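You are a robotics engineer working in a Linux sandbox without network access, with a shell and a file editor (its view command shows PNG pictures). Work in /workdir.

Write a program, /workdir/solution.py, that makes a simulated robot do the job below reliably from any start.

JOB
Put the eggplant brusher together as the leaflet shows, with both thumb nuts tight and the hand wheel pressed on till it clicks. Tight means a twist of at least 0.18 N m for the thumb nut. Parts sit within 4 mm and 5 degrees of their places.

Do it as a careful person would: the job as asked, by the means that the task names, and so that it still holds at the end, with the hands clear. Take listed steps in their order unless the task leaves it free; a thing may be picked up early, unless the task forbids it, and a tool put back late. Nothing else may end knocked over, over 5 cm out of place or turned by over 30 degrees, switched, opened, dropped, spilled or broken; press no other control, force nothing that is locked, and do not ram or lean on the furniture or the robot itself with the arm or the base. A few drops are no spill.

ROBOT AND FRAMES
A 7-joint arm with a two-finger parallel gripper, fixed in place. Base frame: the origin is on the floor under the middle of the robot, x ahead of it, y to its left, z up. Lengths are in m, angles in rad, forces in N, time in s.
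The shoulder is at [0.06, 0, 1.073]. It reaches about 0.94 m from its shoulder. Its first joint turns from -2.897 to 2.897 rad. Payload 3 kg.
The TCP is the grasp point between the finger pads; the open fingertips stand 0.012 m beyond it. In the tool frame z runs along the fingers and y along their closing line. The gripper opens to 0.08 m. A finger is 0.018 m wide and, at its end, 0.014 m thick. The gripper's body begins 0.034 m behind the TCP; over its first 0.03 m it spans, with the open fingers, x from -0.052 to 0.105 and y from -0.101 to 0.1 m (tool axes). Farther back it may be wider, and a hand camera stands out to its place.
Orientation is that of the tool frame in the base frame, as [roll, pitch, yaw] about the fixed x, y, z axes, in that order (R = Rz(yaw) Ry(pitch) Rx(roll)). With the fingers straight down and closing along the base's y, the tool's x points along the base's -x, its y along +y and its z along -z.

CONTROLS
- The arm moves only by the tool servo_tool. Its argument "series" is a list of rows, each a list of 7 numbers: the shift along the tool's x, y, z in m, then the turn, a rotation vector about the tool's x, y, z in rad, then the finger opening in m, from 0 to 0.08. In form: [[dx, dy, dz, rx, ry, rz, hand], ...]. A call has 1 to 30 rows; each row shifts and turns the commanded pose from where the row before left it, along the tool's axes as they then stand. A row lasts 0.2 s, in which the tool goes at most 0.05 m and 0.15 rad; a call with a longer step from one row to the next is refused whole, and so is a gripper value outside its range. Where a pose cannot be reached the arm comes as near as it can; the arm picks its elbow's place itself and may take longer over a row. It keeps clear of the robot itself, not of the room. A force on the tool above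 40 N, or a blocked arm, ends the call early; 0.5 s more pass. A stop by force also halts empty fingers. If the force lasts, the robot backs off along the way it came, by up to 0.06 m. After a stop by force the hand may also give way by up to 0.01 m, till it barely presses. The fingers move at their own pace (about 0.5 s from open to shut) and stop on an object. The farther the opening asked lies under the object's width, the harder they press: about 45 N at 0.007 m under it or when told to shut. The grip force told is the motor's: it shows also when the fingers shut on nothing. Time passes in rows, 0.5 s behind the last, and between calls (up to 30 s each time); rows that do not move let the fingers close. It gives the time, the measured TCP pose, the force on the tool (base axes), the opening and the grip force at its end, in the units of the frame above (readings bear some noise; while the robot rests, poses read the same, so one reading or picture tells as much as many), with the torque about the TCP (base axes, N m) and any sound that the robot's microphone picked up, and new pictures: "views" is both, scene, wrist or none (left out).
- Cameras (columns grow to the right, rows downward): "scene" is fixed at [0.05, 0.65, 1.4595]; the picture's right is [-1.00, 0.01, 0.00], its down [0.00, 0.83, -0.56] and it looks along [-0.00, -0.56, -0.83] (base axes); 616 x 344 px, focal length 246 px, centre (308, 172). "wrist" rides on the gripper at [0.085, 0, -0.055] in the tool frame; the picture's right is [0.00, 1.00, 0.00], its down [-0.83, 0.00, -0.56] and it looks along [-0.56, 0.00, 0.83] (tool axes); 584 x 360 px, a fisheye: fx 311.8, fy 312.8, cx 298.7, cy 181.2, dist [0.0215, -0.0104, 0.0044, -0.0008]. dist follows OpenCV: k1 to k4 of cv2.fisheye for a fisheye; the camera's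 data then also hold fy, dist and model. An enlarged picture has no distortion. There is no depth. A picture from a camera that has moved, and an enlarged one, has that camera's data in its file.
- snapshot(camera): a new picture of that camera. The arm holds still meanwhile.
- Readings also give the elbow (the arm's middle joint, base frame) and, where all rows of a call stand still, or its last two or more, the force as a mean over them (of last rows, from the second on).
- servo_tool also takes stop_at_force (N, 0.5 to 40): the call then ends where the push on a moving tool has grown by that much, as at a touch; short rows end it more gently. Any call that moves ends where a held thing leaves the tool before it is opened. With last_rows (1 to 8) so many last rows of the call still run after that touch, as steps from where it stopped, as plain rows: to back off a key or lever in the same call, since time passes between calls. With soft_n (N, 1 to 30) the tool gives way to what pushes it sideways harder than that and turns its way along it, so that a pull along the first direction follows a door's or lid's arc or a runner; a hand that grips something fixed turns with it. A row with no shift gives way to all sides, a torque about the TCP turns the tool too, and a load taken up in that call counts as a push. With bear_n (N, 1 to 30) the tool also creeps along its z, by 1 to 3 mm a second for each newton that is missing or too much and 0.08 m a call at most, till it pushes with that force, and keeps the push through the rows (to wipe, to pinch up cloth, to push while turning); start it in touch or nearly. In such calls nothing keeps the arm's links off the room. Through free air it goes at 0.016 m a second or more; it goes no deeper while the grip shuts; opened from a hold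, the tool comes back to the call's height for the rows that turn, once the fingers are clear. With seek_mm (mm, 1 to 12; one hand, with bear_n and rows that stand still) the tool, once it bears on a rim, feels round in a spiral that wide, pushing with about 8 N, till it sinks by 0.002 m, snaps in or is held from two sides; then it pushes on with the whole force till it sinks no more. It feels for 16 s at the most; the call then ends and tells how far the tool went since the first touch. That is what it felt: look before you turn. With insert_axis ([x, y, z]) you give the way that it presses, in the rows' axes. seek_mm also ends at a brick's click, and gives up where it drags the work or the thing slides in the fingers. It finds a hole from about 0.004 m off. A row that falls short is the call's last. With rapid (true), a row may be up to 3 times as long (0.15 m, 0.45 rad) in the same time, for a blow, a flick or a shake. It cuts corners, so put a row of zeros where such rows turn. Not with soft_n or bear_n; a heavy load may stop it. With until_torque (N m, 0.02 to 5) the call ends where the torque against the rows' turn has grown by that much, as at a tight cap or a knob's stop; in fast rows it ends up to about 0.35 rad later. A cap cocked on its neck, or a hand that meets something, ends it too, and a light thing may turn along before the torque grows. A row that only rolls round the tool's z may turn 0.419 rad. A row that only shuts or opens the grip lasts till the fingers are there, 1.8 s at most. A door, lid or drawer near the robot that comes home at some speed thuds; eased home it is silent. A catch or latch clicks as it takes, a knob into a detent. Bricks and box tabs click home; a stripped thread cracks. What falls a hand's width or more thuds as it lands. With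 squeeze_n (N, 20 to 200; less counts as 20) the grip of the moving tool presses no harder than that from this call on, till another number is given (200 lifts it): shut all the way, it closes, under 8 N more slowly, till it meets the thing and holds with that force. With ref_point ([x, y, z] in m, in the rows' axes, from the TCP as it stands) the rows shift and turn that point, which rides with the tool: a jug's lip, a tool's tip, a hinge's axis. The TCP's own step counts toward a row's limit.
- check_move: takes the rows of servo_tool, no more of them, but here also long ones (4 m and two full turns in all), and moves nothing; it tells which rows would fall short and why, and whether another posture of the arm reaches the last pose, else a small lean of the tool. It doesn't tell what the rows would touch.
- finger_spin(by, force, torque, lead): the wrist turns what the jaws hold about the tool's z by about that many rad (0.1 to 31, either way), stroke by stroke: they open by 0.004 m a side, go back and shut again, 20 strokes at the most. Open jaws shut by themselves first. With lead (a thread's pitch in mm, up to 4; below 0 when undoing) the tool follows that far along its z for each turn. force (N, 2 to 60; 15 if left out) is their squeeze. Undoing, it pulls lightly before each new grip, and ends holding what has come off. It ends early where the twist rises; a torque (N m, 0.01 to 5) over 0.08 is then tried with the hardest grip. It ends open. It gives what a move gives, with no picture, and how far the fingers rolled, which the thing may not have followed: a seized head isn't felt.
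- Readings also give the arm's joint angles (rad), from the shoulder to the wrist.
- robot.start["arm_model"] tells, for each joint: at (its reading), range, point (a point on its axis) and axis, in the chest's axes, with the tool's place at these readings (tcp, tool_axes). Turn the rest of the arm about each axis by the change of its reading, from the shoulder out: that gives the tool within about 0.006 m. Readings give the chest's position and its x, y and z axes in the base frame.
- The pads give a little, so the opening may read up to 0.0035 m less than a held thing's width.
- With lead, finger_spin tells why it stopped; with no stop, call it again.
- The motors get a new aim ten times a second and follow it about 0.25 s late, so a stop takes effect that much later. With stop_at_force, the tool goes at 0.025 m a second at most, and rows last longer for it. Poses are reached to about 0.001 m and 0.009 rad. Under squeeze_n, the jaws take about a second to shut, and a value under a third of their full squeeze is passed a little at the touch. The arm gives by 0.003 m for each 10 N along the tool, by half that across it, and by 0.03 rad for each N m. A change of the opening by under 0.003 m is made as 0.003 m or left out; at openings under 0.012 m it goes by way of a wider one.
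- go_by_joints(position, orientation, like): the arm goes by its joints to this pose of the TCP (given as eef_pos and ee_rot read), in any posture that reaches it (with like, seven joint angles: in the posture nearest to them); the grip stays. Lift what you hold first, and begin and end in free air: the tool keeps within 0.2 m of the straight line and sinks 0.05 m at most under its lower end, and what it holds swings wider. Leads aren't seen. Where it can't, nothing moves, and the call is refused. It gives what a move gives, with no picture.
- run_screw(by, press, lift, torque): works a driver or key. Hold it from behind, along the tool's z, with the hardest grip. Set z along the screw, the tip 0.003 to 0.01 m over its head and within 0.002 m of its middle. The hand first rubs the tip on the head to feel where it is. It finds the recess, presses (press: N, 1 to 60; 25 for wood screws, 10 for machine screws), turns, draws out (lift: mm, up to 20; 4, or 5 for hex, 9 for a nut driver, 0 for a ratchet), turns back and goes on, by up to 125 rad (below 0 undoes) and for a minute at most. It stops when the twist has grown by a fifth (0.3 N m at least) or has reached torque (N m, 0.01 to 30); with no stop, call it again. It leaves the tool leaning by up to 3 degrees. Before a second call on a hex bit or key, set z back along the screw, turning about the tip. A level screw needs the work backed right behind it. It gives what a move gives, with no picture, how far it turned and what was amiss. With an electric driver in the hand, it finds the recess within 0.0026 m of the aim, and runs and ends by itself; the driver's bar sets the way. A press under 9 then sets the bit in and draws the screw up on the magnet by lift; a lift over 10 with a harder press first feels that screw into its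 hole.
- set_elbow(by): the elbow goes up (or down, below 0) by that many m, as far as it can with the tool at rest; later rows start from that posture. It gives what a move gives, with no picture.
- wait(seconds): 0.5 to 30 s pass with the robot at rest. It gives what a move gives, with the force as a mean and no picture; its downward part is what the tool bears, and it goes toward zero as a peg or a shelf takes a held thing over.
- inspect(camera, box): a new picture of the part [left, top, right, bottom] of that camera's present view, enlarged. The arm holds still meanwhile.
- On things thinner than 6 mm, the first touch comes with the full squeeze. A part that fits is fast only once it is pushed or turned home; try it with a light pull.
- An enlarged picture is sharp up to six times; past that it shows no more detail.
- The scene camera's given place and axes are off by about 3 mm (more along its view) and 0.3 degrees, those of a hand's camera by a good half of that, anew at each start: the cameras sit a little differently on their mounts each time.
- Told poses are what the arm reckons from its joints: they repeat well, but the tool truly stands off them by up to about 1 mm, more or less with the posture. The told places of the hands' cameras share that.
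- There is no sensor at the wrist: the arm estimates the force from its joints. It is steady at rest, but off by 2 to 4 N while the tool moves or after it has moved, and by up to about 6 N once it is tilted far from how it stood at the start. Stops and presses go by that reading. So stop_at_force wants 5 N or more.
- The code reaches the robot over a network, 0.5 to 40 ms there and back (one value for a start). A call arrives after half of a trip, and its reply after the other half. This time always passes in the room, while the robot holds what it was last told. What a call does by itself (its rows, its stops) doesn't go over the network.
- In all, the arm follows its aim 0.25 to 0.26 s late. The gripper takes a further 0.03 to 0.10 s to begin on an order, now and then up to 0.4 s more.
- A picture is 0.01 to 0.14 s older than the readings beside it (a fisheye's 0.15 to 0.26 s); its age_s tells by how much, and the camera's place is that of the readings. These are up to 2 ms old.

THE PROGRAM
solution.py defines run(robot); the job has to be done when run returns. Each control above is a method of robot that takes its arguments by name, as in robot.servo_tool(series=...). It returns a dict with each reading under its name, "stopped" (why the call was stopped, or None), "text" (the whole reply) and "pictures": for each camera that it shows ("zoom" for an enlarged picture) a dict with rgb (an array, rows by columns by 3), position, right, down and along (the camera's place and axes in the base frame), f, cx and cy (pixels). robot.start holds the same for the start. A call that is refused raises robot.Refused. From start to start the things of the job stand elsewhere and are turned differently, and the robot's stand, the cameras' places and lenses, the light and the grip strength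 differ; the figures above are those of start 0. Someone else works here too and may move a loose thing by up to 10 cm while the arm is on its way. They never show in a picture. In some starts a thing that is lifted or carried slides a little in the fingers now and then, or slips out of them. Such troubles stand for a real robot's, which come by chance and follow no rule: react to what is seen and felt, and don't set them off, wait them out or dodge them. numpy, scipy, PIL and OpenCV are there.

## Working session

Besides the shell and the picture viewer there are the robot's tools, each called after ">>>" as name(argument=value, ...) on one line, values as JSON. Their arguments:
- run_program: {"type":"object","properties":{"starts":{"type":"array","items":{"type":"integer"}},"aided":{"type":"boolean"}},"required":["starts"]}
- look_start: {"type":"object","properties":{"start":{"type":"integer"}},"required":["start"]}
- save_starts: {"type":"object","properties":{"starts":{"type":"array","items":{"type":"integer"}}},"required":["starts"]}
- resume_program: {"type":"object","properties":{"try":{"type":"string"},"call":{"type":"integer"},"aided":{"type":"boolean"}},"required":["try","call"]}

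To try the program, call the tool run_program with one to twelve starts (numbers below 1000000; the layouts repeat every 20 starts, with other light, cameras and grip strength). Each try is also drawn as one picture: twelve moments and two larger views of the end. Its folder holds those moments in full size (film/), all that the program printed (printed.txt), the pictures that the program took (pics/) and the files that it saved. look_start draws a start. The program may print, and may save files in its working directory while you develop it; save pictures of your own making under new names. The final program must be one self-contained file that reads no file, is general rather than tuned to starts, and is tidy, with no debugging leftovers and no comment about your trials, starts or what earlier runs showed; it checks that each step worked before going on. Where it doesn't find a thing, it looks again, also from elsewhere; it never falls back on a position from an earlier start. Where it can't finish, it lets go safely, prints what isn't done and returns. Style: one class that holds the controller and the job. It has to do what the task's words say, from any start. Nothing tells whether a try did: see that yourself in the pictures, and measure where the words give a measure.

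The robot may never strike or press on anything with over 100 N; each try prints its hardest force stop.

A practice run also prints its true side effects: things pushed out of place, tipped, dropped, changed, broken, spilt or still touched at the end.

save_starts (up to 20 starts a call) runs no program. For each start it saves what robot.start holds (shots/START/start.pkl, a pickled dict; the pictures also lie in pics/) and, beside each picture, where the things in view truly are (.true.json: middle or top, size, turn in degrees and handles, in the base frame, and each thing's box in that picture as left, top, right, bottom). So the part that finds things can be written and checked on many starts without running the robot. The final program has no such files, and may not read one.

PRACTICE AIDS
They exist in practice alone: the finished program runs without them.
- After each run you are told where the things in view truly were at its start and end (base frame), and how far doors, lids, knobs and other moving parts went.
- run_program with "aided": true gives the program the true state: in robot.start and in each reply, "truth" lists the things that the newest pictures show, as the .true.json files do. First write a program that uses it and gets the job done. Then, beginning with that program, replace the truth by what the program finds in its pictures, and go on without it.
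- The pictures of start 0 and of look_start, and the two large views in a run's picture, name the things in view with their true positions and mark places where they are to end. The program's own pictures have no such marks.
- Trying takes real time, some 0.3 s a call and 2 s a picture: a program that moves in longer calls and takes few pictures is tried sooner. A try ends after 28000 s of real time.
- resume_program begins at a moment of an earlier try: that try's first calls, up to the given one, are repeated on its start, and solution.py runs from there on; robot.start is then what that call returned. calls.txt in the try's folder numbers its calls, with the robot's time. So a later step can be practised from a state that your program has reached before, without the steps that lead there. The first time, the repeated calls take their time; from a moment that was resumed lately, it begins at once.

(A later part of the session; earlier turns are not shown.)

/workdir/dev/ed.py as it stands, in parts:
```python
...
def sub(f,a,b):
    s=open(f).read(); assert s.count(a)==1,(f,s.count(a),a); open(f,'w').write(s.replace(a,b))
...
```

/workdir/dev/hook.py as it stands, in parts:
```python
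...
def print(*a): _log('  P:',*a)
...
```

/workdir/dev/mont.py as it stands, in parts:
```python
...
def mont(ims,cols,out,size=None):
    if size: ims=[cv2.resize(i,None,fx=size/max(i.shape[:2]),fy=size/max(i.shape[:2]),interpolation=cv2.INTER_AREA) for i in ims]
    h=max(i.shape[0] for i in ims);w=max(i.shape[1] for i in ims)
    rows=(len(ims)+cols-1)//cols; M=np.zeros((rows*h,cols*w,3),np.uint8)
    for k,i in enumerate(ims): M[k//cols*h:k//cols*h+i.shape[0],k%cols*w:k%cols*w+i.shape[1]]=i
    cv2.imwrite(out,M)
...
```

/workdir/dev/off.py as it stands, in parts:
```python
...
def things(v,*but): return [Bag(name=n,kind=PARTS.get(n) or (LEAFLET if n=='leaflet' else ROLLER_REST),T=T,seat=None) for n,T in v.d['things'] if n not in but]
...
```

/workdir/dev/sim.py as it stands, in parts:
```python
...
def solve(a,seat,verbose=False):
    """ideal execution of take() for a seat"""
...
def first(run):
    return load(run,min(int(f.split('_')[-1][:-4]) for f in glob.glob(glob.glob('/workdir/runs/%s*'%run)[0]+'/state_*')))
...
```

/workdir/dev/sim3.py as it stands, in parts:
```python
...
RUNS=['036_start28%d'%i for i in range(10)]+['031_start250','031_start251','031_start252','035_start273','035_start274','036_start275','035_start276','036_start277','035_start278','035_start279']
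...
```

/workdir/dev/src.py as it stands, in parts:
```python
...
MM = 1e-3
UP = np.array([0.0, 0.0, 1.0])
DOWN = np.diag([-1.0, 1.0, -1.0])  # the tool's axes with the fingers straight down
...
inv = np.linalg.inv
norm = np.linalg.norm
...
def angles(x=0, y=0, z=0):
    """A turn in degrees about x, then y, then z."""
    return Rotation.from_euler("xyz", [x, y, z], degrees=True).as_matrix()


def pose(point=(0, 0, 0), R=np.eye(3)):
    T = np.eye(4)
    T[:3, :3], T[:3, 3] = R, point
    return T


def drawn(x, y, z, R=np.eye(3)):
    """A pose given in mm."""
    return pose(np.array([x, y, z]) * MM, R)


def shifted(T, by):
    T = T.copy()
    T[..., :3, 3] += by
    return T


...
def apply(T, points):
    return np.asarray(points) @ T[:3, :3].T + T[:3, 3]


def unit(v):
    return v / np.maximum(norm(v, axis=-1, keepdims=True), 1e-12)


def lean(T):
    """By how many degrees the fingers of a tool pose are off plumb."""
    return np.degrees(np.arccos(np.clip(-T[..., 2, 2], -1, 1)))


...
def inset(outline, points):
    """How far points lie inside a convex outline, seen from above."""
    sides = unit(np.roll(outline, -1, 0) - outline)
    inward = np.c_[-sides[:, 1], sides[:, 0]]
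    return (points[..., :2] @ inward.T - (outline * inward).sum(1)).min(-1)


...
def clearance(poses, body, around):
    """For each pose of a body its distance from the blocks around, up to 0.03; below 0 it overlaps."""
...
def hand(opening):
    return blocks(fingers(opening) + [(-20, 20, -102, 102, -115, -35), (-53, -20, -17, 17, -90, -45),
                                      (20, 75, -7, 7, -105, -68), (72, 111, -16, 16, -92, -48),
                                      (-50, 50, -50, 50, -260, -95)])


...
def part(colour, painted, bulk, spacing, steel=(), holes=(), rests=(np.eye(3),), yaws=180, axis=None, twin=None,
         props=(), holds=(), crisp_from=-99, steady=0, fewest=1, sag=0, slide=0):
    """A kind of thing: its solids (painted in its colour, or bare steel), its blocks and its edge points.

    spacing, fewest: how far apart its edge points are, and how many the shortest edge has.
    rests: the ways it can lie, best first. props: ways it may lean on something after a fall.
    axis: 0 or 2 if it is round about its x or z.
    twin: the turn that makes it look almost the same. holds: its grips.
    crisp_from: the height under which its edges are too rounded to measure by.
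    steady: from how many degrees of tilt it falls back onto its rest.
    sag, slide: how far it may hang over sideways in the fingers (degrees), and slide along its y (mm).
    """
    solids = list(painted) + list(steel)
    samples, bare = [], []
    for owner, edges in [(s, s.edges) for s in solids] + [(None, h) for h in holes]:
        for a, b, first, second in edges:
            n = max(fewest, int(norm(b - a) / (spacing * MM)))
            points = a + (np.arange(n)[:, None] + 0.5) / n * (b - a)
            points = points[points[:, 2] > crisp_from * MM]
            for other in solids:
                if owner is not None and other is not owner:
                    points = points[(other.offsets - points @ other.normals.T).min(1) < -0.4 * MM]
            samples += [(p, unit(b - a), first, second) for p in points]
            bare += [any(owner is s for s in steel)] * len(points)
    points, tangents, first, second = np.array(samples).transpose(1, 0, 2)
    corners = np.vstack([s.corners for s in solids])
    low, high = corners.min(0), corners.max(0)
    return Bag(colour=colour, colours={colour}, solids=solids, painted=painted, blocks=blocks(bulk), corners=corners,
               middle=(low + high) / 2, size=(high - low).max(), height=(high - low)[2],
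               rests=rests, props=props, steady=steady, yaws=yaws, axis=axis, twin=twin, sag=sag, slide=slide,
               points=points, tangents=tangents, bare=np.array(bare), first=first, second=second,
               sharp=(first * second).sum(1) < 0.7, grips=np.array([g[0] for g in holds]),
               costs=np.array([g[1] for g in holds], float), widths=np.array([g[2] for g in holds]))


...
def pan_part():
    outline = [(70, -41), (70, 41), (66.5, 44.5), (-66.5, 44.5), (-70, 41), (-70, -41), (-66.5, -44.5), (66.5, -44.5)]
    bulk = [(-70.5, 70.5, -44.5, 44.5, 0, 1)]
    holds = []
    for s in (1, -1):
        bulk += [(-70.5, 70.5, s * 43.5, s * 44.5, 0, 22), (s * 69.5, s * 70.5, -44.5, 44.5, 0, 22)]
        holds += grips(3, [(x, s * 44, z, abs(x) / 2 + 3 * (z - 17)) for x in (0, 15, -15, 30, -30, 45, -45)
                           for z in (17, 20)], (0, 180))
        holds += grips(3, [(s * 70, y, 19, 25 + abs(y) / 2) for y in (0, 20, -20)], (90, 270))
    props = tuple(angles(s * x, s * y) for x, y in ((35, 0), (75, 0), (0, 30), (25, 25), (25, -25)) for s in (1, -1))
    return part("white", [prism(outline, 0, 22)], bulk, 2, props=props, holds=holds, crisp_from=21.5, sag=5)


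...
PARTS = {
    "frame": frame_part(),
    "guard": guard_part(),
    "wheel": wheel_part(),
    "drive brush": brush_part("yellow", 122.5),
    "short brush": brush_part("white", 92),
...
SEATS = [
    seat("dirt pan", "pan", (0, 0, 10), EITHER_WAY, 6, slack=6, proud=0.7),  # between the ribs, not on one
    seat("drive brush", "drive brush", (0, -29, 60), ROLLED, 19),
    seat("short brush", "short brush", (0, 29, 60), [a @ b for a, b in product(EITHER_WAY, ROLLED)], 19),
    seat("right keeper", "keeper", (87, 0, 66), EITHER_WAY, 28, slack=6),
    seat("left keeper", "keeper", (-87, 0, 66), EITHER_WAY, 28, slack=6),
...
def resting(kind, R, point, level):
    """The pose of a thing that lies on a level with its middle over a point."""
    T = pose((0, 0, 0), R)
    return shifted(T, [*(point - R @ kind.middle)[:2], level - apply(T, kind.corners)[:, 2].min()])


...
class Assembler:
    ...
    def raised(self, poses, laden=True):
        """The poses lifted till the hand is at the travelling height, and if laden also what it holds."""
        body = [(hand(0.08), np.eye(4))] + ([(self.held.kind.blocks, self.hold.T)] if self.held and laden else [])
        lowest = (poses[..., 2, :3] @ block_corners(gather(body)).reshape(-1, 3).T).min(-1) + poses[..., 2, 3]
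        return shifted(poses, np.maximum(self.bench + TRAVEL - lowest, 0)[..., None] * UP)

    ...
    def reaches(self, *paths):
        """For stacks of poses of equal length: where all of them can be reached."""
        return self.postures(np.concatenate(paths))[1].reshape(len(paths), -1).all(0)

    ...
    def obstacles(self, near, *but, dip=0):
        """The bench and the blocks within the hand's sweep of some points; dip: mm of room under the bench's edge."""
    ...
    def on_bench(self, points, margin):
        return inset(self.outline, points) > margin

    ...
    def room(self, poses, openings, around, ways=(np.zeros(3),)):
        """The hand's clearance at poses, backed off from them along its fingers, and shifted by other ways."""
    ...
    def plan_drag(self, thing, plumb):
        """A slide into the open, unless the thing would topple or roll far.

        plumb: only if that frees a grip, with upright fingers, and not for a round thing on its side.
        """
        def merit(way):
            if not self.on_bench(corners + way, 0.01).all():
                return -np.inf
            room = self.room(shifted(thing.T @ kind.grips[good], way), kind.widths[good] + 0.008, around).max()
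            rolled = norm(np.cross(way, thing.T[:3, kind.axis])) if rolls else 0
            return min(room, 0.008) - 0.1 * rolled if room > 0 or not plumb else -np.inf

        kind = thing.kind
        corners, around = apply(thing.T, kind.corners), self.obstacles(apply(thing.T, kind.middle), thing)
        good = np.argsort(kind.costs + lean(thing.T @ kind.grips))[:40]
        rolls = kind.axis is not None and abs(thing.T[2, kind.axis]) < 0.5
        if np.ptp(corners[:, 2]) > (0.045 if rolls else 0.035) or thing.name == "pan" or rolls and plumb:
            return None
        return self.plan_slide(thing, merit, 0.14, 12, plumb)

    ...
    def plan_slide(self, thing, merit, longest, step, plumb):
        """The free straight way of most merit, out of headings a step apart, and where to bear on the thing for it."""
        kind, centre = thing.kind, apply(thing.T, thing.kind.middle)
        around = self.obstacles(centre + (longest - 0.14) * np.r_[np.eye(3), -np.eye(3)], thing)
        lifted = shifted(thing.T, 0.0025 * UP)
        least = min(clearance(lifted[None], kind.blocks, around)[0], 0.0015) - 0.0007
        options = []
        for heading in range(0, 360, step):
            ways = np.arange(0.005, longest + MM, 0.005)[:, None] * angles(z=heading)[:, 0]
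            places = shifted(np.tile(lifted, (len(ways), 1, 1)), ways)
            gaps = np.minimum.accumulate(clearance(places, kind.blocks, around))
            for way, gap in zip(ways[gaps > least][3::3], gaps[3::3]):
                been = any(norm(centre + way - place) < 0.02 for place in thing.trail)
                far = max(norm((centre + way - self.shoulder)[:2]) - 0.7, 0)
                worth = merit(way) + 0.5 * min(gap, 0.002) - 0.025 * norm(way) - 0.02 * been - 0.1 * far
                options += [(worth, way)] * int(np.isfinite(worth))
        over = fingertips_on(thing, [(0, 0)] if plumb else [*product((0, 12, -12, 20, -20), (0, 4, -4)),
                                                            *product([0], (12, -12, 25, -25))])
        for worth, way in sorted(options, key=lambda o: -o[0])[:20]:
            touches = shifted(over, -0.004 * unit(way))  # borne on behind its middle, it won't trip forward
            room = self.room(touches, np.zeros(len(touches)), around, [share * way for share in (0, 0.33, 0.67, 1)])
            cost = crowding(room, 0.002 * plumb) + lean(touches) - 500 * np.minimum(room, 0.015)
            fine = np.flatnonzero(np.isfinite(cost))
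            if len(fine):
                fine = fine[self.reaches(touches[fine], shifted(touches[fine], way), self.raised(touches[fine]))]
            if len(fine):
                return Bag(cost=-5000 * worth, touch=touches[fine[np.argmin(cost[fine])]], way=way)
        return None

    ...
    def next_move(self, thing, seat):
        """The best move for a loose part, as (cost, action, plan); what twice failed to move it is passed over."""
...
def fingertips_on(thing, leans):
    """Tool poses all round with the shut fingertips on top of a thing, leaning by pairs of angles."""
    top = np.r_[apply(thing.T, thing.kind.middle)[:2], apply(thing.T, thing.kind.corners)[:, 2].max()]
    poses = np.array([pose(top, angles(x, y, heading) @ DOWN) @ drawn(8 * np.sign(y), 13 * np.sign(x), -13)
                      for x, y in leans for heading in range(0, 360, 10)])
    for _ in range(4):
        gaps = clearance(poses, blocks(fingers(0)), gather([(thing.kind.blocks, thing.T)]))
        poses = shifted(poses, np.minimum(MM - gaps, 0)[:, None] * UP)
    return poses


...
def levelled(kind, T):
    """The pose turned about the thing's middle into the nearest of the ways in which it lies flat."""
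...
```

View /workdir/v/a.png

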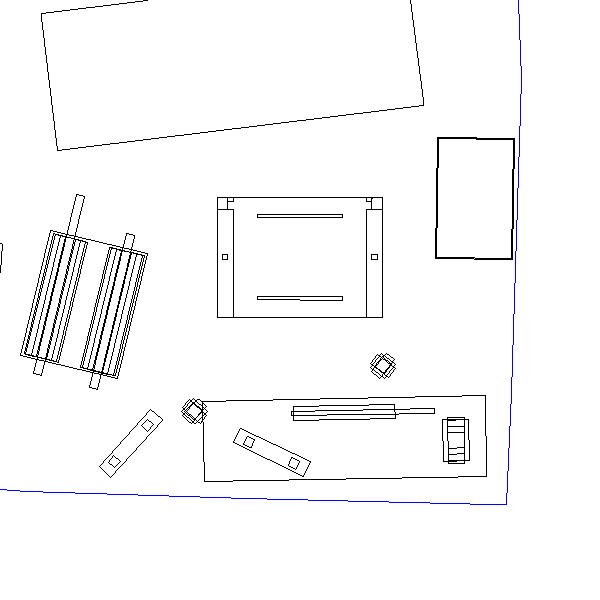

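```bash
cd /workdir; cat dev/sim.py; echo ------; cat dev/sim3.py; echo -----; cat dev/feas.py | head -40; sed -n 30,171p dev/a_geometry.py
```

```text
exec(open('/workdir/dev/off.py').read())
def solve(a,seat,verbose=False):
    """ideal execution of take() for a seat"""
    loose=[t for t in a.things if t.kind is seat.kind and not t.seat and t.T is not None]; steps=[]
    for _ in range(10):
        t=min(loose,key=lambda t:a.urgency(t,seat)) if len(loose)>1 else loose[0]
        cost,act,p=a.next_move(t,seat)
        if not p or len(t.trail)>6: return steps+["STUCK"]
        n=act.__name__
        if n=='fetch':
            t.seat,t.home=seat,seat.poses[p.index]; return steps+['ok%.0f'%p.cost]
        if n=='shift_frame': m=inv(a.frame.T)@p.move@a.frame.T; a.frame.T=p.move@a.frame.T; steps.append('shift%s/%.0f'%(np.round(m[:2,3]*1000),np.degrees(turn_vector(m[:3,:3]))[2]))
        if n=='lay_aside': t.trail.append(apply(t.T,t.kind.middle)); t.T=resting(t.kind,levelled(t.kind,p.goal)[:3,:3],apply(p.goal,t.kind.middle),a.bench); steps.append('aside%.0f'%p.cost)
        if n=='drag': t.trail.append(apply(t.T,t.kind.middle)); t.T=shifted(t.T,p.way); steps.append('drag%.0f/%.0f'%(norm(p.way)*1000,p.cost))
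    return steps+['LOOP']
def first(run):
    return load(run,min(int(f.split('_')[-1][:-4]) for f in glob.glob(glob.glob('/workdir/runs/%s*'%run)[0]+'/state_*')))
if __name__=='__main__':
    for run in sys.argv[1:]:
        a=first(run); t0=time.time(); print(run,[' '.join(solve(a,s)) for s in SEATS],'%.0fs'%(time.time()-t0),flush=True)
------
exec(open('/workdir/dev/sim.py').read().split("if __name__")[0])
RUNS=['036_start28%d'%i for i in range(10)]+['031_start250','031_start251','031_start252','035_start273','035_start274','036_start275','035_start276','036_start277','035_start278','035_start279']
def turned(i,rot):
    a=first(RUNS[i]); 
    back=np.cross(UP,a.leaflet.T[:3,0]); back=unit(back*(1,1,0)); base=np.degrees(np.arctan2(back[1],back[0]))-90
    yaw=np.degrees(np.arctan2(a.frame.T[1,0],a.frame.T[0,0])); rel=(yaw-base+45)%90-45
    a.frame.T=pose(a.frame.T[:3,3],angles(z=base+rel+rot)); 
    for t in a.things[3:]:
        if t.T is not None and clearance(shifted(t.T,.003*UP)[None],t.kind.blocks,gather([(a.frame.kind.blocks,a.frame.T)]))[0]<.003:
            t.T=resting(t.kind,levelled(t.kind,t.T)[:3,:3],a.free_spots(t)[0],a.bench)
    for k in range(20):
        if clearance(shifted(a.frame.T,.003*UP)[None],a.frame.kind.blocks,gather([(t.kind.blocks,t.T) for t in (a.board,a.guard)]))[0]>.004: break
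        a.frame.T=shifted(a.frame.T,.003*back)
    a.station=a.frame.T; a.centre=a.frame.T[:3,3]; return a
if __name__=='__main__':
    rot=int(sys.argv[1]); lo=int(sys.argv[2]) if len(sys.argv)>2 else 0
    for i in (map(int,sys.argv[2:]) if len(sys.argv)>2 else range(20)):
        a=turned(i,rot); r=norm((a.frame.T[:3,3]-a.shoulder)[:2]); out=[]
        for s in SEATS:
            for a.tries in (0,):
                x=solve(a,s)
                if x[-1].startswith('ok'): break
                for t in a.things: t.trail=[]
            if not x[-1].startswith('ok'): out.append('FAIL '+s.name+' '+' '.join(x[-2:])); break
            if a.tries or any('shift' in y for y in x): out.append('%s(t%d): %s'%(s.name,a.tries,' '.join(x)))
        print(rot,i,'r%.3f'%r,'moved %.0f/%.0f'%(norm((a.frame.T-a.station)[:3,3])*1000,attitude_gap(a.frame.kind,a.frame.T,a.station)),out,flush=True)
-----
import sys,itertools,time; sys.path.insert(0,'dev')
from vis import *
from lay import truth
D=np.radians
def rz(a): return turn([0,0,a])
def ry(a): return turn([0,a,0])
def rx(a): return turn([a,0,0])
DOWN=np.diag([-1.,1,-1])
def blocks(*rows):
    r=np.array(rows,float).reshape(-1,3,2)*MM
    return r.mean(2),np.abs(r[...,1]-r[...,0])/2
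def hand_blocks(gap):
    g=gap/MM/2; rows=[(-20,20,-102,102,-115,-35),(-53,-20,-17,17,-90,-45),(20,75,-7,7,-105,-68),(72,111,-16,16,-92,-48),(-45,45,-45,45,-170,-95)]
    for s in(1,-1): rows+=[(-9,9,s*g,s*(g+14),-10,10),(-10,10,s*(g+4),s*(g+21),-20,-10),(-11,11,s*(g+8),s*(g+27),-36,-20)]
    return blocks(*rows)
BULK={'frame':[(-96,96,-70,70,0,15),(78,96,-70,70,0,74),(-96,-78,-70,70,0,74),(84,90,-3,3,74,102),(-90,-84,-3,3,74,102)],
'pan':[(-71,71,-45,45,0,22)],'short':[(-75,75,-21,21,-12,12),(-75,75,-12,12,-21,21),(-92,92,-5,5,-5,5)],'drive':[(-75,75,-21,21,-12,12),(-75,75,-12,12,-21,21),(-92,123,-7,7,-7,7)],
'keeper':[(-9,9,-45,45,0,20)],'nut':[(-12,12,-12,12,0,16)],'wheel':[(0,19,-25,25,-25,27)],'guard':[(-83,83,-3,3,0,85)],'board':[(-165,165,-47,47,0,8),(-15,95,23,39,0,24)],'rest':[(-58,58,-75,75,0,13)]}
def obst(items):
    C=[];R=[];H=[]
    for k,T in items:
        c,h=blocks(*BULK[k]); C+=list(apply(T,c));H+=list(h);R+=[T[:3,:3]]*len(c)
    C.append([0,0,0.64]);H.append([2,2,0.1]);R.append(np.eye(3))
    return np.array(C),np.array(R),np.array(H)
def clearance(Ts,hb,ob):
    C,Rb,H=ob; c,h=hb; Ra=Ts[:,:3,:3]
    R=np.einsum('nji,mjk->nmki',Ra,Rb)
    E=np.broadcast_to(np.eye(3),R.shape)
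    X=np.cross(E[:,:,:,None],R[:,:,None]).reshape(*R.shape[:2],9,3)
    L=unit(np.concatenate([E,R,X],2))
    t=np.einsum('nji,nmj->nmi',Ra,C[None]-Ts[:,None,:3,3])
    sep=np.abs((L*t[:,:,None]).sum(-1)[...,None]-L@c.T)-np.abs(L)@h.T-(np.abs(L@R.transpose(0,1,3,2))*H[None,:,None]).sum(-1)[...,None]
    sep=np.where((np.abs(L).sum(-1)>0.5)[...,None],sep,-1)
    return sep.max(2).min((1,2))
SH=np.array([0.06,0,1.073])
def reach(Ts):
    z=Ts[:,:3,2]; F=Ts[:,:3,3]-0.207*z-SH; e=unit(F-z*(F*z).sum(1,keepdims=True))
    q7=np.arctan2((np.cross(e,-Ts[:,:3,0])*z).sum(1),(e*-Ts[:,:3,0]).sum(1)); q7=(q7+0.785+np.pi)%(2*np.pi)-np.pi
    return 0.7194-np.linalg.norm(F-0.088*e,axis=1), 2.86-np.abs(q7)
def G(p,yaw,tilt,roll=0): return pose(np.array(p)*MM,rz(D(yaw))@rx(D(roll))@ry(D(tilt))@DOWN)


def angles(x=0, y=0, z=0):
    """A turn in degrees about x, then y, then z."""
    return Rotation.from_euler("xyz", [x, y, z], degrees=True).as_matrix()


def pose(point=(0, 0, 0), R=np.eye(3)):
    T = np.eye(4)
    T[:3, :3], T[:3, 3] = R, point
    return T


def drawn(x, y, z, R=np.eye(3)):
    """A pose given in mm."""
    return pose(np.array([x, y, z]) * MM, R)


def shifted(T, by):
    T = T.copy()
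    T[..., :3, 3] += by
    return T


def blend(A, B, share):
    """The pose at a share of the straight way from one pose to another."""
    swing = turn_vector(A[:3, :3].T @ B[:3, :3]) * np.clip(share, 0, 1)
    return pose(A[:3, 3] + share * (B[:3, 3] - A[:3, 3]), A[:3, :3] @ turn(swing))


def apply(T, points):
    return np.asarray(points) @ T[:3, :3].T + T[:3, 3]


def unit(v):
    return v / np.maximum(norm(v, axis=-1, keepdims=True), 1e-12)


def lean(T):
    """By how many degrees the fingers of a tool pose are off plumb."""
    return np.degrees(np.arccos(np.clip(-T[..., 2, 2], -1, 1)))


def hull(points):
    return cv2.convexHull(np.float32(points[:, :2]))[:, 0]


def inset(outline, points):
    """How far points lie inside a convex outline, seen from above."""
    sides = unit(np.roll(outline, -1, 0) - outline)
    inward = np.c_[-sides[:, 1], sides[:, 0]]
    return (points[..., :2] @ inward.T - (outline * inward).sum(1)).min(-1)


def prism(outline, z0, z1, R=np.eye(3)):
    """A convex solid; each edge holds its two ends and the normals of its two faces."""
    n = len(outline)
    low, high = (np.c_[np.array(outline, float), np.full(n, z)] * MM @ R.T for z in (z0, z1))
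    following = np.roll(np.arange(n), -1)
    up = np.tile(R[:, 2], (n, 1))
    side = unit(np.cross(low[following] - low, up))
    normals = np.vstack([side, -up[:1], up[:1]])
    edges = np.concatenate([np.stack([low, low[following], side, -up], 1),
                            np.stack([high, high[following], side, up], 1),
                            np.stack([low[following], high[following], side, side[following]], 1)])
    return Bag(corners=np.vstack([low, high]), normals=normals, edges=edges,
               offsets=(normals * np.vstack([low, low[:1], high[:1]])).sum(1))


def box(x0, x1, y0, y1, z0, z1):
    (x0, x1), (y0, y1) = sorted((x0, x1)), sorted((y0, y1))
    return prism([(x0, y0), (x1, y0), (x1, y1), (x0, y1)], z0, z1)


def cylinder(radius, z0, z1, R=np.eye(3), centre=(0, 0), sides=24):
    a = np.arange(sides) * 2 * np.pi / sides
    return prism(np.c_[np.cos(a), np.sin(a)] * radius + centre, z0, z1, R)


def hole(radius, z, facing, R=np.eye(3)):
    """The edges of a hole's rim in a face that looks along +z or -z."""
    edges = cylinder(radius, z - 1, z, R, sides=16).edges[16:32]
    edges[:, 2], edges[:, 3] = 0, R[:, 2] * facing
    return edges


def blocks(rows):
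    """Boxes for collision and sight tests, from rows of x, y and z ranges."""
    spans = np.array(rows, float).reshape(-1, 3, 2) * MM
    return Bag(centres=spans.mean(2), halves=np.abs(spans[..., 1] - spans[..., 0]) / 2,
               axes=np.tile(np.eye(3), (len(spans), 1, 1)))


def gather(items):
    """One set of blocks from (blocks, pose) pairs."""
    return Bag(centres=np.vstack([apply(T, b.centres) for b, T in items]),
               halves=np.vstack([b.halves for b, _ in items]),
               axes=np.concatenate([T[:3, :3] @ b.axes for b, T in items]))


def block_corners(b):
    signs = np.array(list(product((-1, 1), repeat=3)))
    return b.centres[:, None] + (signs * b.halves[:, None]) @ b.axes.transpose(0, 2, 1)


def clearance(poses, body, around):
    """For each pose of a body its distance from the blocks around, up to 0.03; below 0 it overlaps."""
    R = np.einsum("nji,mjk->nmki", poses[:, :3, :3], around.axes)
    offset = np.einsum("nji,nmj->nmi", poses[:, :3, :3], around.centres - poses[:, None, :3, 3])
    between = offset[:, :, None] - body.centres
    spread = np.abs(R)
    gaps = np.maximum(
        (np.abs(between) - body.halves - np.einsum("nmki,mk->nmi", spread, around.halves)[:, :, None]).max(3),
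        (np.abs(between @ R.swapaxes(2, 3)) - body.halves @ spread.swapaxes(2, 3) - around.halves[:, None]).max(3))
    n, m, k = np.nonzero(gaps < 0.01)
    edgewise = unit(np.cross(np.eye(3)[None, :, None], R[n, m][:, None]).reshape(-1, 9, 3))
    more = (np.abs(edgewise @ between[n, m, k][..., None]) - np.abs(edgewise) @ body.halves[k][..., None]
            - np.abs(edgewise @ R[n, m].swapaxes(1, 2)) @ around.halves[m][..., None])[..., 0]
    gaps[n, m, k] = np.maximum(gaps[n, m, k], np.where(norm(edgewise, axis=2) > 0.5, more, -1).max(1))
    return np.minimum(gaps.min((1, 2)), 0.03)


def behind_blocks(around, points, eye):
    """Which points the blocks hide from the eye."""
    start = np.einsum("nmi,mij->nmj", points[:, None] - around.centres, around.axes)
    way = np.einsum("ni,mij->nmj", eye - points, around.axes)
    way[np.abs(way) < 1e-9] = 1e-9
    slack = np.sign(way) * np.maximum(around.halves - 0.3 * MM, 0.1 * MM)
    enter, leave = ((-slack - start) / way).max(2), ((slack - start) / way).min(2)
    return (np.minimum(leave, 0.95) > np.maximum(enter, 0.005)).any(1)


def behind_solids(solids, points, eye):
    """Which points the convex solids hide from the eye."""
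    hidden = np.zeros(len(points), bool)
    for solid in solids:
        way = (eye - points) @ solid.normals.T
        way[np.abs(way) < 1e-9] = 1e-9
        t = (solid.offsets - 0.15 * MM - points @ solid.normals.T) / way
        hidden |= np.where(way > 0, t, 1).min(1) > np.maximum(np.where(way < 0, t, 0).max(1), 0)
    return hidden
```

```bash
cd /workdir; cat runs/0[3-7]*/printed.txt runs/0[3-7]*/log.txt 2>/dev/null | grep -h "^the .* has been moved\|P: the .* has been moved" | sed 's/.*P: //' | sort | uniq -c; ls runs | wc -l; cat dev/sim2.py; grep -h "DENIED" runs/0[5-7]*/log.txt | awk '{print $5,$6}' | sed 's/ f0.*//' | sort | uniq -c
```

```text
      1 the frame has been moved
      1 the guard has been moved
      8 the keeper has been moved
      6 the nut has been moved
     13 the pan has been moved
      2 the short brush has been moved
212
exec(open('/workdir/dev/sim3.py').read().rsplit('if __name__',1)[0])
rng=np.random.default_rng(int(sys.argv[1])); name=sys.argv[2]; N=int(sys.argv[3]); fails=[]; res=[]
RESTS={'keeper':[np.eye(3),np.eye(3),angles(y=90),angles(y=-90),angles(y=180)],'nut':[np.eye(3),angles(y=90),angles(y=180)],'wheel':[np.eye(3),angles(y=90),angles(y=-90)],'short brush':[np.eye(3)],'drive brush':[np.eye(3)],'pan':[np.eye(3)]}
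for it in range(N):
    run=RUNS[rng.integers(20)]; a=first(run)
    seat=[s for s in SEATS if s.kind is PARTS[name]][0]
    for s in SEATS[:SEATS.index(seat)]:
        t=[t for t in a.things if t.kind is s.kind and not t.seat][0]; t.seat,t.home=s,max(s.poses,key=lambda T:T[2,2])
    ts=[t for t in a.things if t.kind is seat.kind]; t=ts[0]
    for o in ts[1:]: o.T=None
    while True:
        k=rng.integers(len(RESTS[name])); p=apply(a.frame.T,(rng.uniform(-.25,.25),rng.uniform(-.22,.1),0)); R=angles(z=rng.uniform(0,360))@RESTS[name][k]
        around=a.obstacles(p,t); T=resting(t.kind,R,p,a.bench)
        if (np.abs(apply(inv(a.board.T),apply(T,t.kind.corners))[:,:2])<(.165,.047)).all(): T=shifted(T,.008*UP)
        loc=apply(inv(a.frame.T),p)
        if clearance(shifted(T,.0035*UP)[None],t.kind.blocks,around)[0]>.002 and a.on_bench(apply(T,t.kind.corners),.01).all() and norm((p-a.shoulder)[:2])<.85: break
    t.T=T; r=solve(a,seat); res.append(len(r))
    if not r[-1].startswith('ok') or len(r)>4: print(run[-3:],'rest',k,np.round(loc[:2]*1000),'yaw %.0f'%np.degrees(np.arctan2(*(inv(a.frame.T)@T)[1::-1,1])),'r %.2f'%norm((p-a.shoulder)[:2]),' '.join(r),flush=True)
print(name,np.bincount(res))
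      1 guard
      1 keeper f-0.02
      1 keeper f-0.11
      1 keeper f-0.42
      1 keeper f-0.59
      1 keeper f-0.86
      1 keeper f-0.91
      1 keeper f-0.98
      2 keeper f-1.00
      1 nut f-1.00
      1 packet f-0.93
      2 pan
      1 pan f-0.00
      1 pan f-0.11
```

```bash
cd /workdir; export OMP_NUM_THREADS=1; cat > dev/mc.py <<'E'
exec(open('/workdir/dev/sim3.py').read().rsplit('if __name__',1)[0])
def case(seed,name):
    rng=np.random.default_rng(seed); i=seed%20; a=first(RUNS[i])
    seat=[s for s in SEATS if s.kind is PARTS[name]][0]
    for s in SEATS[:SEATS.index(seat)]:
        t=[t for t in a.things if t.kind is s.kind and not t.seat][0]; t.seat,t.home=s,max(s.poses,key=lambda T:T[2,2])
    ts=[t for t in a.things if t.kind is seat.kind]; t=ts[rng.integers(len(ts))]
    for o in ts:
        if o is not t: o.T=None
    for _ in range(200):
        way=rng.uniform(.04,.1)*angles(z=rng.uniform(0,360))[:,0]
        p=apply(t.T,t.kind.middle)+way; T=resting(t.kind,levelled(t.kind,t.T)[:3,:3],p,a.bench)
        if (np.abs(apply(inv(a.board.T),apply(T,t.kind.corners))[:,:2])<(.165,.047)).all(): T=shifted(T,.008*UP)
        if clearance(shifted(T,.0035*UP)[None],t.kind.blocks,a.obstacles(p,t))[0]>.002 and a.on_bench(apply(T,t.kind.corners),-.003).all(): break
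    else: return None
    t.T=T; return a,t,seat
if __name__=='__main__':
    name=sys.argv[1]; res=[]; t0=time.time()
    for seed in range(int(sys.argv[2]),int(sys.argv[3])):
        c=case(seed,name)
        if not c: continue
        a,t,seat=c; p=apply(t.T,t.kind.middle); loc=apply(inv(a.frame.T),p); r=solve(a,seat); res.append(len(r) if r[-1].startswith('ok') else 0)
        if not r[-1].startswith('ok') or len(r)>3: print(seed,np.round(loc[:2]*1000),'r %.2f'%norm((p-a.shoulder)[:2]),' '.join(r),flush=True)
    print(name,np.bincount(res),'%.0fs'%(time.time()-t0))
E
(timeout 560 python3 dev/mc.py pan 0 200 > /tmp/mc_pan.txt 2>&1 &) ; timeout 560 python3 dev/mc.py keeper 0 120 > /tmp/mc_k.txt 2>&1; sleep 5; cat /tmp/mc_pan.txt /tmp/mc_k.txt
```

```text
31 [190. 178.] r 0.88 STUCK
47 [212.  97.] r 0.82 shift[  0. -16.]/-9 STUCK
52 [203.  27.] r 0.86 STUCK
60 [193.  73.] r 0.85 STUCK
72 [193.  36.] r 0.86 STUCK
112 [195.  57.] r 0.88 STUCK
132 [154.  50.] r 0.86 STUCK
187 [206. 102.] r 0.82 shift[  4. -12.]/-5 STUCK
pan [  8 179   7   4] 179s
65 [   1. -109.] r 0.58 drag20/12 shift[51. 27.]/5 aside248 ok63
74 [116.  37.] r 0.53 shift[-9.  4.]/-1 drag140/36 aside59 ok6
105 [ 11. -98.] r 0.59 shift[22. 19.]/-2 drag80/-10 aside352 aside248 ok73
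keeper [ 0 73 39  5  2  1] 357s
```

```bash
cd /workdir; export OMP_NUM_THREADS=1; ( (timeout 280 python3 dev/mc.py nut 0 140; timeout 280 python3 dev/mc.py wheel 0 80) > /tmp/mc_n.txt 2>&1 &) ; (timeout 280 python3 dev/mc.py "short brush" 0 100; timeout 280 python3 dev/mc.py "drive brush" 0 100) > /tmp/mc_b.txt 2>&1; sleep 10; cat /tmp/mc_n.txt /tmp/mc_b.txt; pgrep -f mc.py
```

```text
1 [ 88. -87.] r 0.69 shift[26. 15.]/2 shift[-16.  -3.]/-4 shift[16. 12.]/-1 shift[-16.  -4.]/-4 shift[-35.   3.]/-11 shift[-9. -4.]/-1 drag35/4 shift[-9. -4.]/-1 ok4
3 [ -97. -101.] r 0.83 STUCK
25 [ 164. -153.] r 0.59 STUCK
5 [ 178. -170.] r 0.58 shift[1. 4.]/3 STUCK
drive brush [ 0 54  1] 30s
19823
19831
```

```bash
sleep 240; cat /tmp/mc_n.txt; echo; cat /tmp/mc_b.txt; pgrep -f mc.py
```

```text
1 [ 88. -87.] r 0.69 shift[26. 15.]/2 shift[-16.  -3.]/-4 shift[16. 12.]/-1 shift[-16.  -4.]/-4 shift[-35.   3.]/-11 shift[-9. -4.]/-1 drag35/4 shift[-9. -4.]/-1 ok4
3 [ -97. -101.] r 0.83 STUCK
25 [ 164. -153.] r 0.59 STUCK
5 [ 178. -170.] r 0.58 shift[1. 4.]/3 STUCK
6 [ 145. -241.] r 0.49 STUCK
7 [ 141. -172.] r 0.55 shift[-4. 12.]/5 STUCK
11 [162. -55.] r 0.65 shift[-5. 18.]/8 STUCK
23 [197.  92.] r 0.55 shift[-31.  24.]/1 STUCK
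25 [ 168. -166.] r 0.58 shift[1. 4.]/3 STUCK
27 [ 113. -169.] r 0.54 shift[-4. 12.]/5 STUCK
29 [-174.  128.] r 0.56 STUCK
36 [ 192. -173.] r 0.53 shift[2. 4.]/3 STUCK

drive brush [ 0 54  1] 30s
```

```bash
cd /workdir; export OMP_NUM_THREADS=1; cat > dev/mc2.py <<'E'
exec(open('/workdir/dev/mc.py').read().rsplit("if __name__",1)[0])
ims=[]
for name,seed in [x.split(':') for x in sys.argv[1:]]:
    a,t,seat=case(int(seed),name)
    im=top(a,[(t.kind.blocks,t.T,(0,0,255))]); cv2.putText(im,name+seed,(5,20),0,.6,(0,0,255),2)
    s=apply(inv(a.frame.T),a.shoulder); d=unit(s[:2]); cv2.arrowedLine(im,(40,360),(int(40+30*d[0]),int(360-30*d[1])),(0,128,0),2)
    ims.append(im); print(name,seed,'z %.0f'%((t.T[2,3]-a.bench)*1000),fmt(inv(a.frame.T)@t.T))
mont(ims,4,'/workdir/v/a.png',400)
E
python3 dev/mc2.py nut:1 nut:3 nut:25 wheel:5 wheel:6 wheel:11 wheel:23 wheel:29 pan:31 pan:47 pan:52 pan:132
```

```text
nut 1 z 0 [88.2 -87.2 -0.2 | 0.1 0.0 57.1]
nut 3 z 0 [-97.0 -101.2 -0.1 | 0.0 0.0 -159.8]
nut 25 z 8 [164.1 -152.6 7.8 | 0.1 -0.0 49.5]
wheel 5 z 35 [168.9 -170.9 34.6 | 0.0 0.0 4.1]
wheel 6 z 35 [135.0 -240.9 34.5 | 0.1 -0.0 -0.3]
wheel 11 z 27 [152.7 -56.3 27.2 | -0.0 -0.2 9.9]
wheel 23 z 35 [196.6 82.4 34.9 | -0.0 -0.0 89.6]
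wheel 29 z 35 [-164.4 129.3 34.8 | -0.0 0.0 -170.7]
pan 31 z 0 [189.9 178.3 0.6 | -0.1 -0.1 89.9]
pan 47 z 0 [212.1 96.7 0.3 | 0.0 -0.1 101.8]
pan 52 z 0 [202.6 27.3 -0.4 | 0.3 -0.0 88.5]
pan 132 z 0 [153.6 50.4 -0.2 | 0.3 -0.0 88.5]
```

View /workdir/v/a.png

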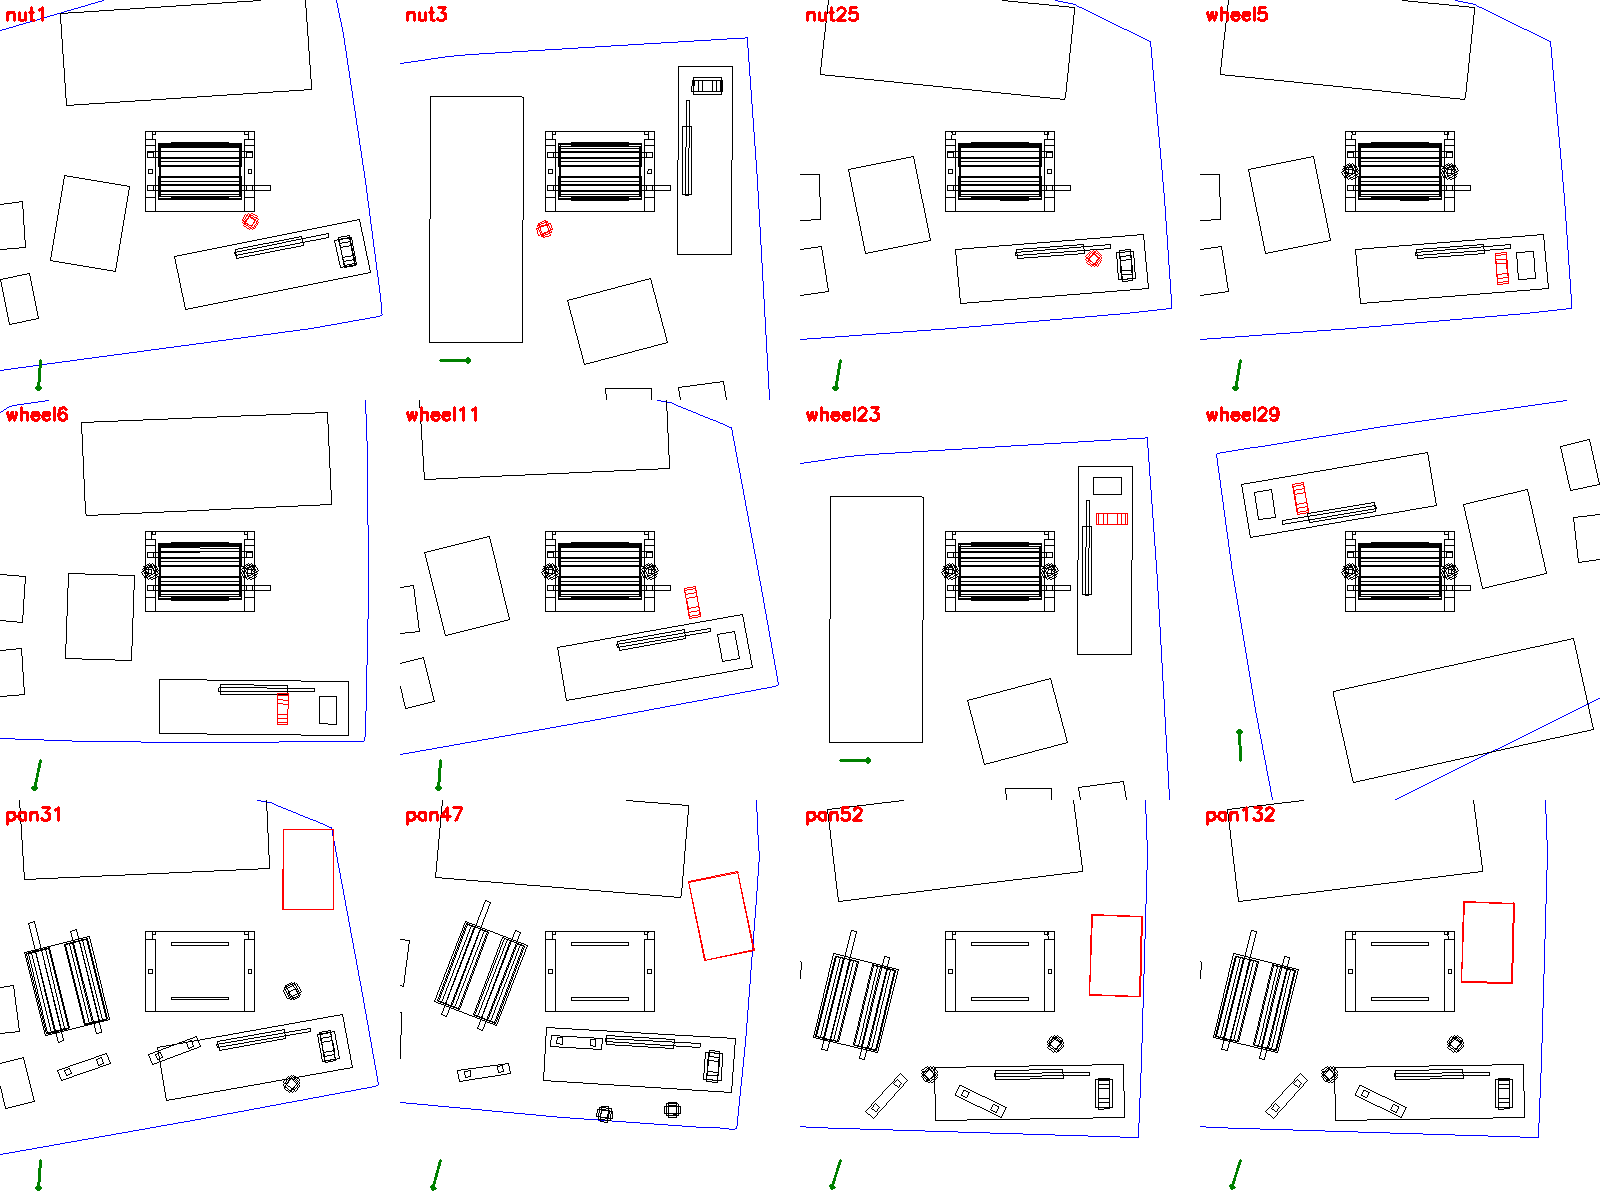

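```bash
cd /workdir; export OMP_NUM_THREADS=1; pkill -f mc.py; cat dev/ed.py; cat > /tmp/e.py <<'E'
exec(open('/workdir/dev/ed.py').read())
sub(P,'props=(), holds=(), crisp_from=-99, steady=0, fewest=1, sag=0, slide=0):','props=(), holds=(), crisp_from=-99, steady=0, fewest=1, sag=0, slide=0, spots=((0, 0, 0),)):')
sub(P,'''    sag, slide: how far it may hang over sideways in the fingers (degrees), and slide along its y (mm).
''','''    sag, slide: how far it may hang over sideways in the fingers (degrees), and slide along its y (mm).
    spots: where the fingertips may bear on it to drag it, from its middle.
''')
sub(P,'''               middle=(low + high) / 2, size=(high - low).max(), height=(high - low)[2],
''','''               middle=(low + high) / 2, size=(high - low).max(), height=(high - low)[2], spots=np.array(spots) * MM,
''')
sub(P,'''props=props, holds=holds, crisp_from=21.5, sag=5)''','''props=props, holds=holds, crisp_from=21.5, sag=5,
                spots=list(product((0, 50, -50), (0, 25, -25), [0])))''')
sub(J,'''    top = np.r_[apply(thing.T, thing.kind.middle)[:2], apply(thing.T, thing.kind.corners)[:, 2].max()]
    poses = np.array([pose(top, angles(x, y, heading) @ DOWN) @ drawn(8 * np.sign(y), 13 * np.sign(x), -13)
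                      for x, y in leans for heading in range(0, 360, 10)])
''','''    tops = apply(thing.T, thing.kind.middle + thing.kind.spots)
    tops[:, 2] = apply(thing.T, thing.kind.corners)[:, 2].max()
    tips = np.array([pose(R=angles(x, y, heading) @ DOWN) @ drawn(8 * np.sign(y), 13 * np.sign(x), -13)
                     for x, y in leans for heading in range(0, 360, 10)])
    poses = np.concatenate([shifted(tips, top) for top in tops])
''')
sub(J,''' or thing.name == "pan" or rolls and plumb:''',''' or rolls and plumb:''')
sub(J,'''*product([0], (12, -12, 25, -25))])
''','''*product([0], (12, -12, 25, -25, 38, -38))])
        over = over[self.reaches(over)]
''')
E
python3 /tmp/e.py; cat > dev/mc3.py <<'E'
exec(open('/workdir/dev/mc.py').read().rsplit("if __name__",1)[0])
a=first('070_start452'); t=a.things[6]; t.T=pose([.905,.305,t.T[2,3]],angles(z=46)); t0=time.time(); print('452',solve(a,SEATS[0]),'%.0fs'%(time.time()-t0),flush=True)
for name,seed in [x.split(':') for x in sys.argv[1:]]:
    a,t,seat=case(int(seed),name); t0=time.time(); print(name,seed,solve(a,seat),'%.0fs'%(time.time()-t0),flush=True)
E
python3 dev/mc3.py pan:31 pan:47 pan:52 pan:60 pan:72 pan:112 pan:132 pan:187 nut:3
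```

```text
V='/workdir/dev/c_vision.py'; P='/workdir/dev/b_parts.py'; J='/workdir/dev/d_job.py'; G='/workdir/dev/a_geometry.py'; H='/workdir/dev/hook.py'
def sub(f,a,b):
    s=open(f).read(); assert s.count(a)==1,(f,s.count(a),a); open(f,'w').write(s.replace(a,b))
def between(f,a,b,new):
    """replace from the start of a up to (not including) b"""
    s=open(f).read(); assert s.count(a)==1,(f,s.count(a),a); i=s.index(a); j=s.index(b,i+1) if b else len(s); open(f,'w').write(s[:i]+new+s[j:])
452 ['drag80/27', 'ok46'] 5s
pan 31 ['drag125/-0', 'ok9'] 4s
pan 47 ['drag125/-29', 'ok9'] 1s
pan 52 ['drag110/-3', 'ok9'] 5s
pan 60 ['drag65/8', 'ok9'] 7s
pan 72 ['drag125/-7', 'ok9'] 6s
pan 112 ['drag125/3', 'ok9'] 6s
pan 132 ['drag140/-1', 'ok9'] 6s
pan 187 ['drag20/26', 'drag20/33', 'shift[ 4. -7.]/-2', 'drag20/57', 'drag20/67', 'drag20/76', 'STUCK'] 20s
nut 3 ['STUCK'] 27s
```

```bash
cd /workdir; export OMP_NUM_THREADS=1; cat > dev/mc4.py <<'E'
exec(open('/workdir/dev/mc.py').read().rsplit("if __name__",1)[0])
name,seed=sys.argv[1].split(':'); a,t,seat=case(int(seed),name); ims=[]
for k in range(4):
    c,act,p=a.next_move(t,seat)
    if not p: break
    print(c,act.__name__)
    if act.__name__=='drag':
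        print(np.round(p.way@a.frame.T[:3,:3]*1000),'lean %.0f'%lean(p.touch))
        ims.append(top(a,[(t.kind.blocks,shifted(t.T,p.way),(0,0,255)),(hand(0),p.touch,(0,160,0))])); t.trail.append(apply(t.T,t.kind.middle)); t.T=shifted(t.T,p.way)
    else: break
mont(ims,4,'/workdir/v/a.png',400)
E
python3 dev/mc4.py pan:187
```

```text
3026.3682016708462 drag
[-7. 19.  0.] lean 0
3033.4920776643103 drag
[-7. 19.  0.] lean 0
4000 shift_frame
```

View /workdir/v/a.png

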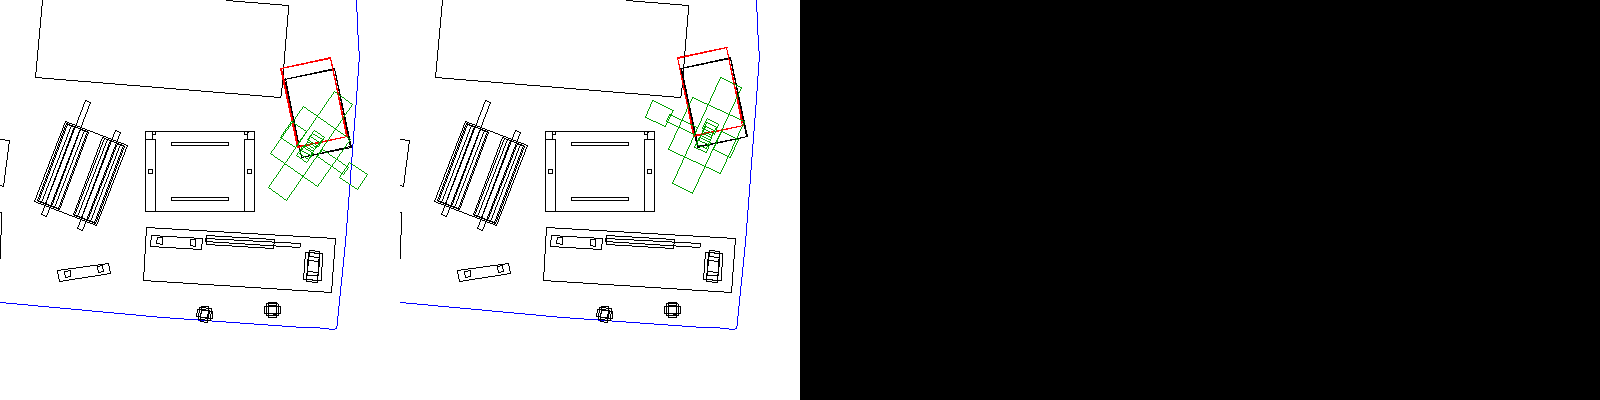

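```bash
cd /workdir; export OMP_NUM_THREADS=1; cat > /tmp/e.py <<'E'
exec(open('/workdir/dev/ed.py').read())
sub(J,'''            if not self.on_bench(corners + way, 0.01).all():''','''            if not self.on_bench(centre + way + 0.6 * (corners - centre), 0.015).all():''')
sub(J,'''        corners, around = apply(thing.T, kind.corners), self.obstacles(apply(thing.T, kind.middle), thing)
        good =''','''        corners, centre = apply(thing.T, kind.corners), apply(thing.T, kind.middle)
        around = self.obstacles(centre, thing)
        good =''')
E
python3 /tmp/e.py; python3 dev/mc3.py pan:31 pan:47 pan:132 pan:187; sed -i 's/a.obstacles(p,t))\[0\]>.002 and/a.obstacles(p,t))[0]>.002 and clearance(T[None],t.kind.blocks,gather([(o.kind.blocks,o.T) for o in a.others(t,a.board)]))[0]>GAP and/; s/^def case/GAP=float(os.environ.get("GAP",0))\ndef case/' dev/mc.py; (timeout 520 python3 dev/mc.py pan 200 600 > /tmp/mc_pan.txt 2>&1 &) ; GAP=0.01 timeout 520 python3 dev/mc.py nut 100 220 > /tmp/mc_n.txt 2>&1; sleep 3; cat /tmp/mc_pan.txt /tmp/mc_n.txt
```

```text
452 ['drag80/27', 'ok46'] 7s
pan 31 ['drag125/-0', 'ok9'] 5s
pan 47 ['drag125/-29', 'ok9'] 2s
pan 132 ['drag140/-1', 'ok9'] 7s
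pan 187 ['drag125/-25', 'ok9'] 2s
110 [-156.  255.] r 0.86 STUCK
170 [-165.  279.] r 0.88 STUCK
nut [ 2 99 13  6] 231s
```

```bash
cd /workdir; export OMP_NUM_THREADS=1; cat > dev/mc5.py <<'E'
exec(open('/workdir/dev/mc.py').read().rsplit("if __name__",1)[0])
ims=[]
for x in sys.argv[1:]:
    name,seed=x.split(':'); a,t,seat=case(int(seed),name)
    print(x,'tilt',np.degrees(np.arccos(t.T[2,2])),'inset',inset(a.outline,t.T[:3,3]))
    for l in ((0,25),(0,-25),(0,38),(0,-38),(0,50),(0,-50)):
        o=fingertips_on(t,[l]); r=a.reaches(o); r2=a.reaches(a.raised(o)); room=a.room(o,np.zeros(len(o)),a.obstacles(t.T[:3,3],t))
        print(l,r.sum(),(r&r2).sum(),np.round(room[r]*1000))
    ims.append(top(a,[(t.kind.blocks,t.T,(0,0,255))]))
mont(ims,4,'/workdir/v/a.png',400)
E
GAP=0.01 python3 dev/mc5.py nut:110 nut:170;  python3 dev/mc5.py nut:3
```

```text
nut:110 tilt 89.99999999999999 inset 0.08649643795033074
(0, 25) 4 4 [-64. -57. -48. -33.]
(0, -25) 3 3 [-64. -57. -48.]
(0, 38) 6 6 [-85. -76. -71. -67. -53. -22.]
(0, -38) 8 8 [-18. -14. -85. -76. -71. -67. -53. -22.]
(0, 50) 5 5 [-89. -80. -74. -60.  -7.]
(0, -50) 8 8 [-13. -13. -13. -89. -80. -74. -60. -14.]
nut:170 tilt 89.99999999999999 inset 0.06454427046169375
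(0, 25) 0 0 []
(0, -25) 0 0 []
(0, 38) 4 4 [-60. -56. -52. -36.]
(0, -38) 4 4 [-60. -56. -52. -36.]
(0, 50) 3 3 [-76. -68. -64.]
(0, -50) 5 5 [-21. -76. -68. -64. -28.]
nut:3 tilt 1.7075472925031877e-06 inset 0.30591816551377726
(0, 25) 10 10 [-17. -24. -26. -26. -19. -30. -25. -20. -15. -15.]
(0, -25) 11 11 [-17. -24. -26. -26. -19. -30. -25. -27. -39. -35. -24.]
(0, 38) 7 7 [ -3. -14. -25. -32. -29. -33. -27.]
(0, -38) 9 9 [-14. -25. -32. -33. -31. -36. -30. -35.  -3.]
(0, 50) 8 8 [  4. -10. -23. -34. -36. -42. -36. -36.]
(0, -50) 11 11 [-24. -24. -34. -36. -33. -36. -43. -38. -36. -36. -24.]
```

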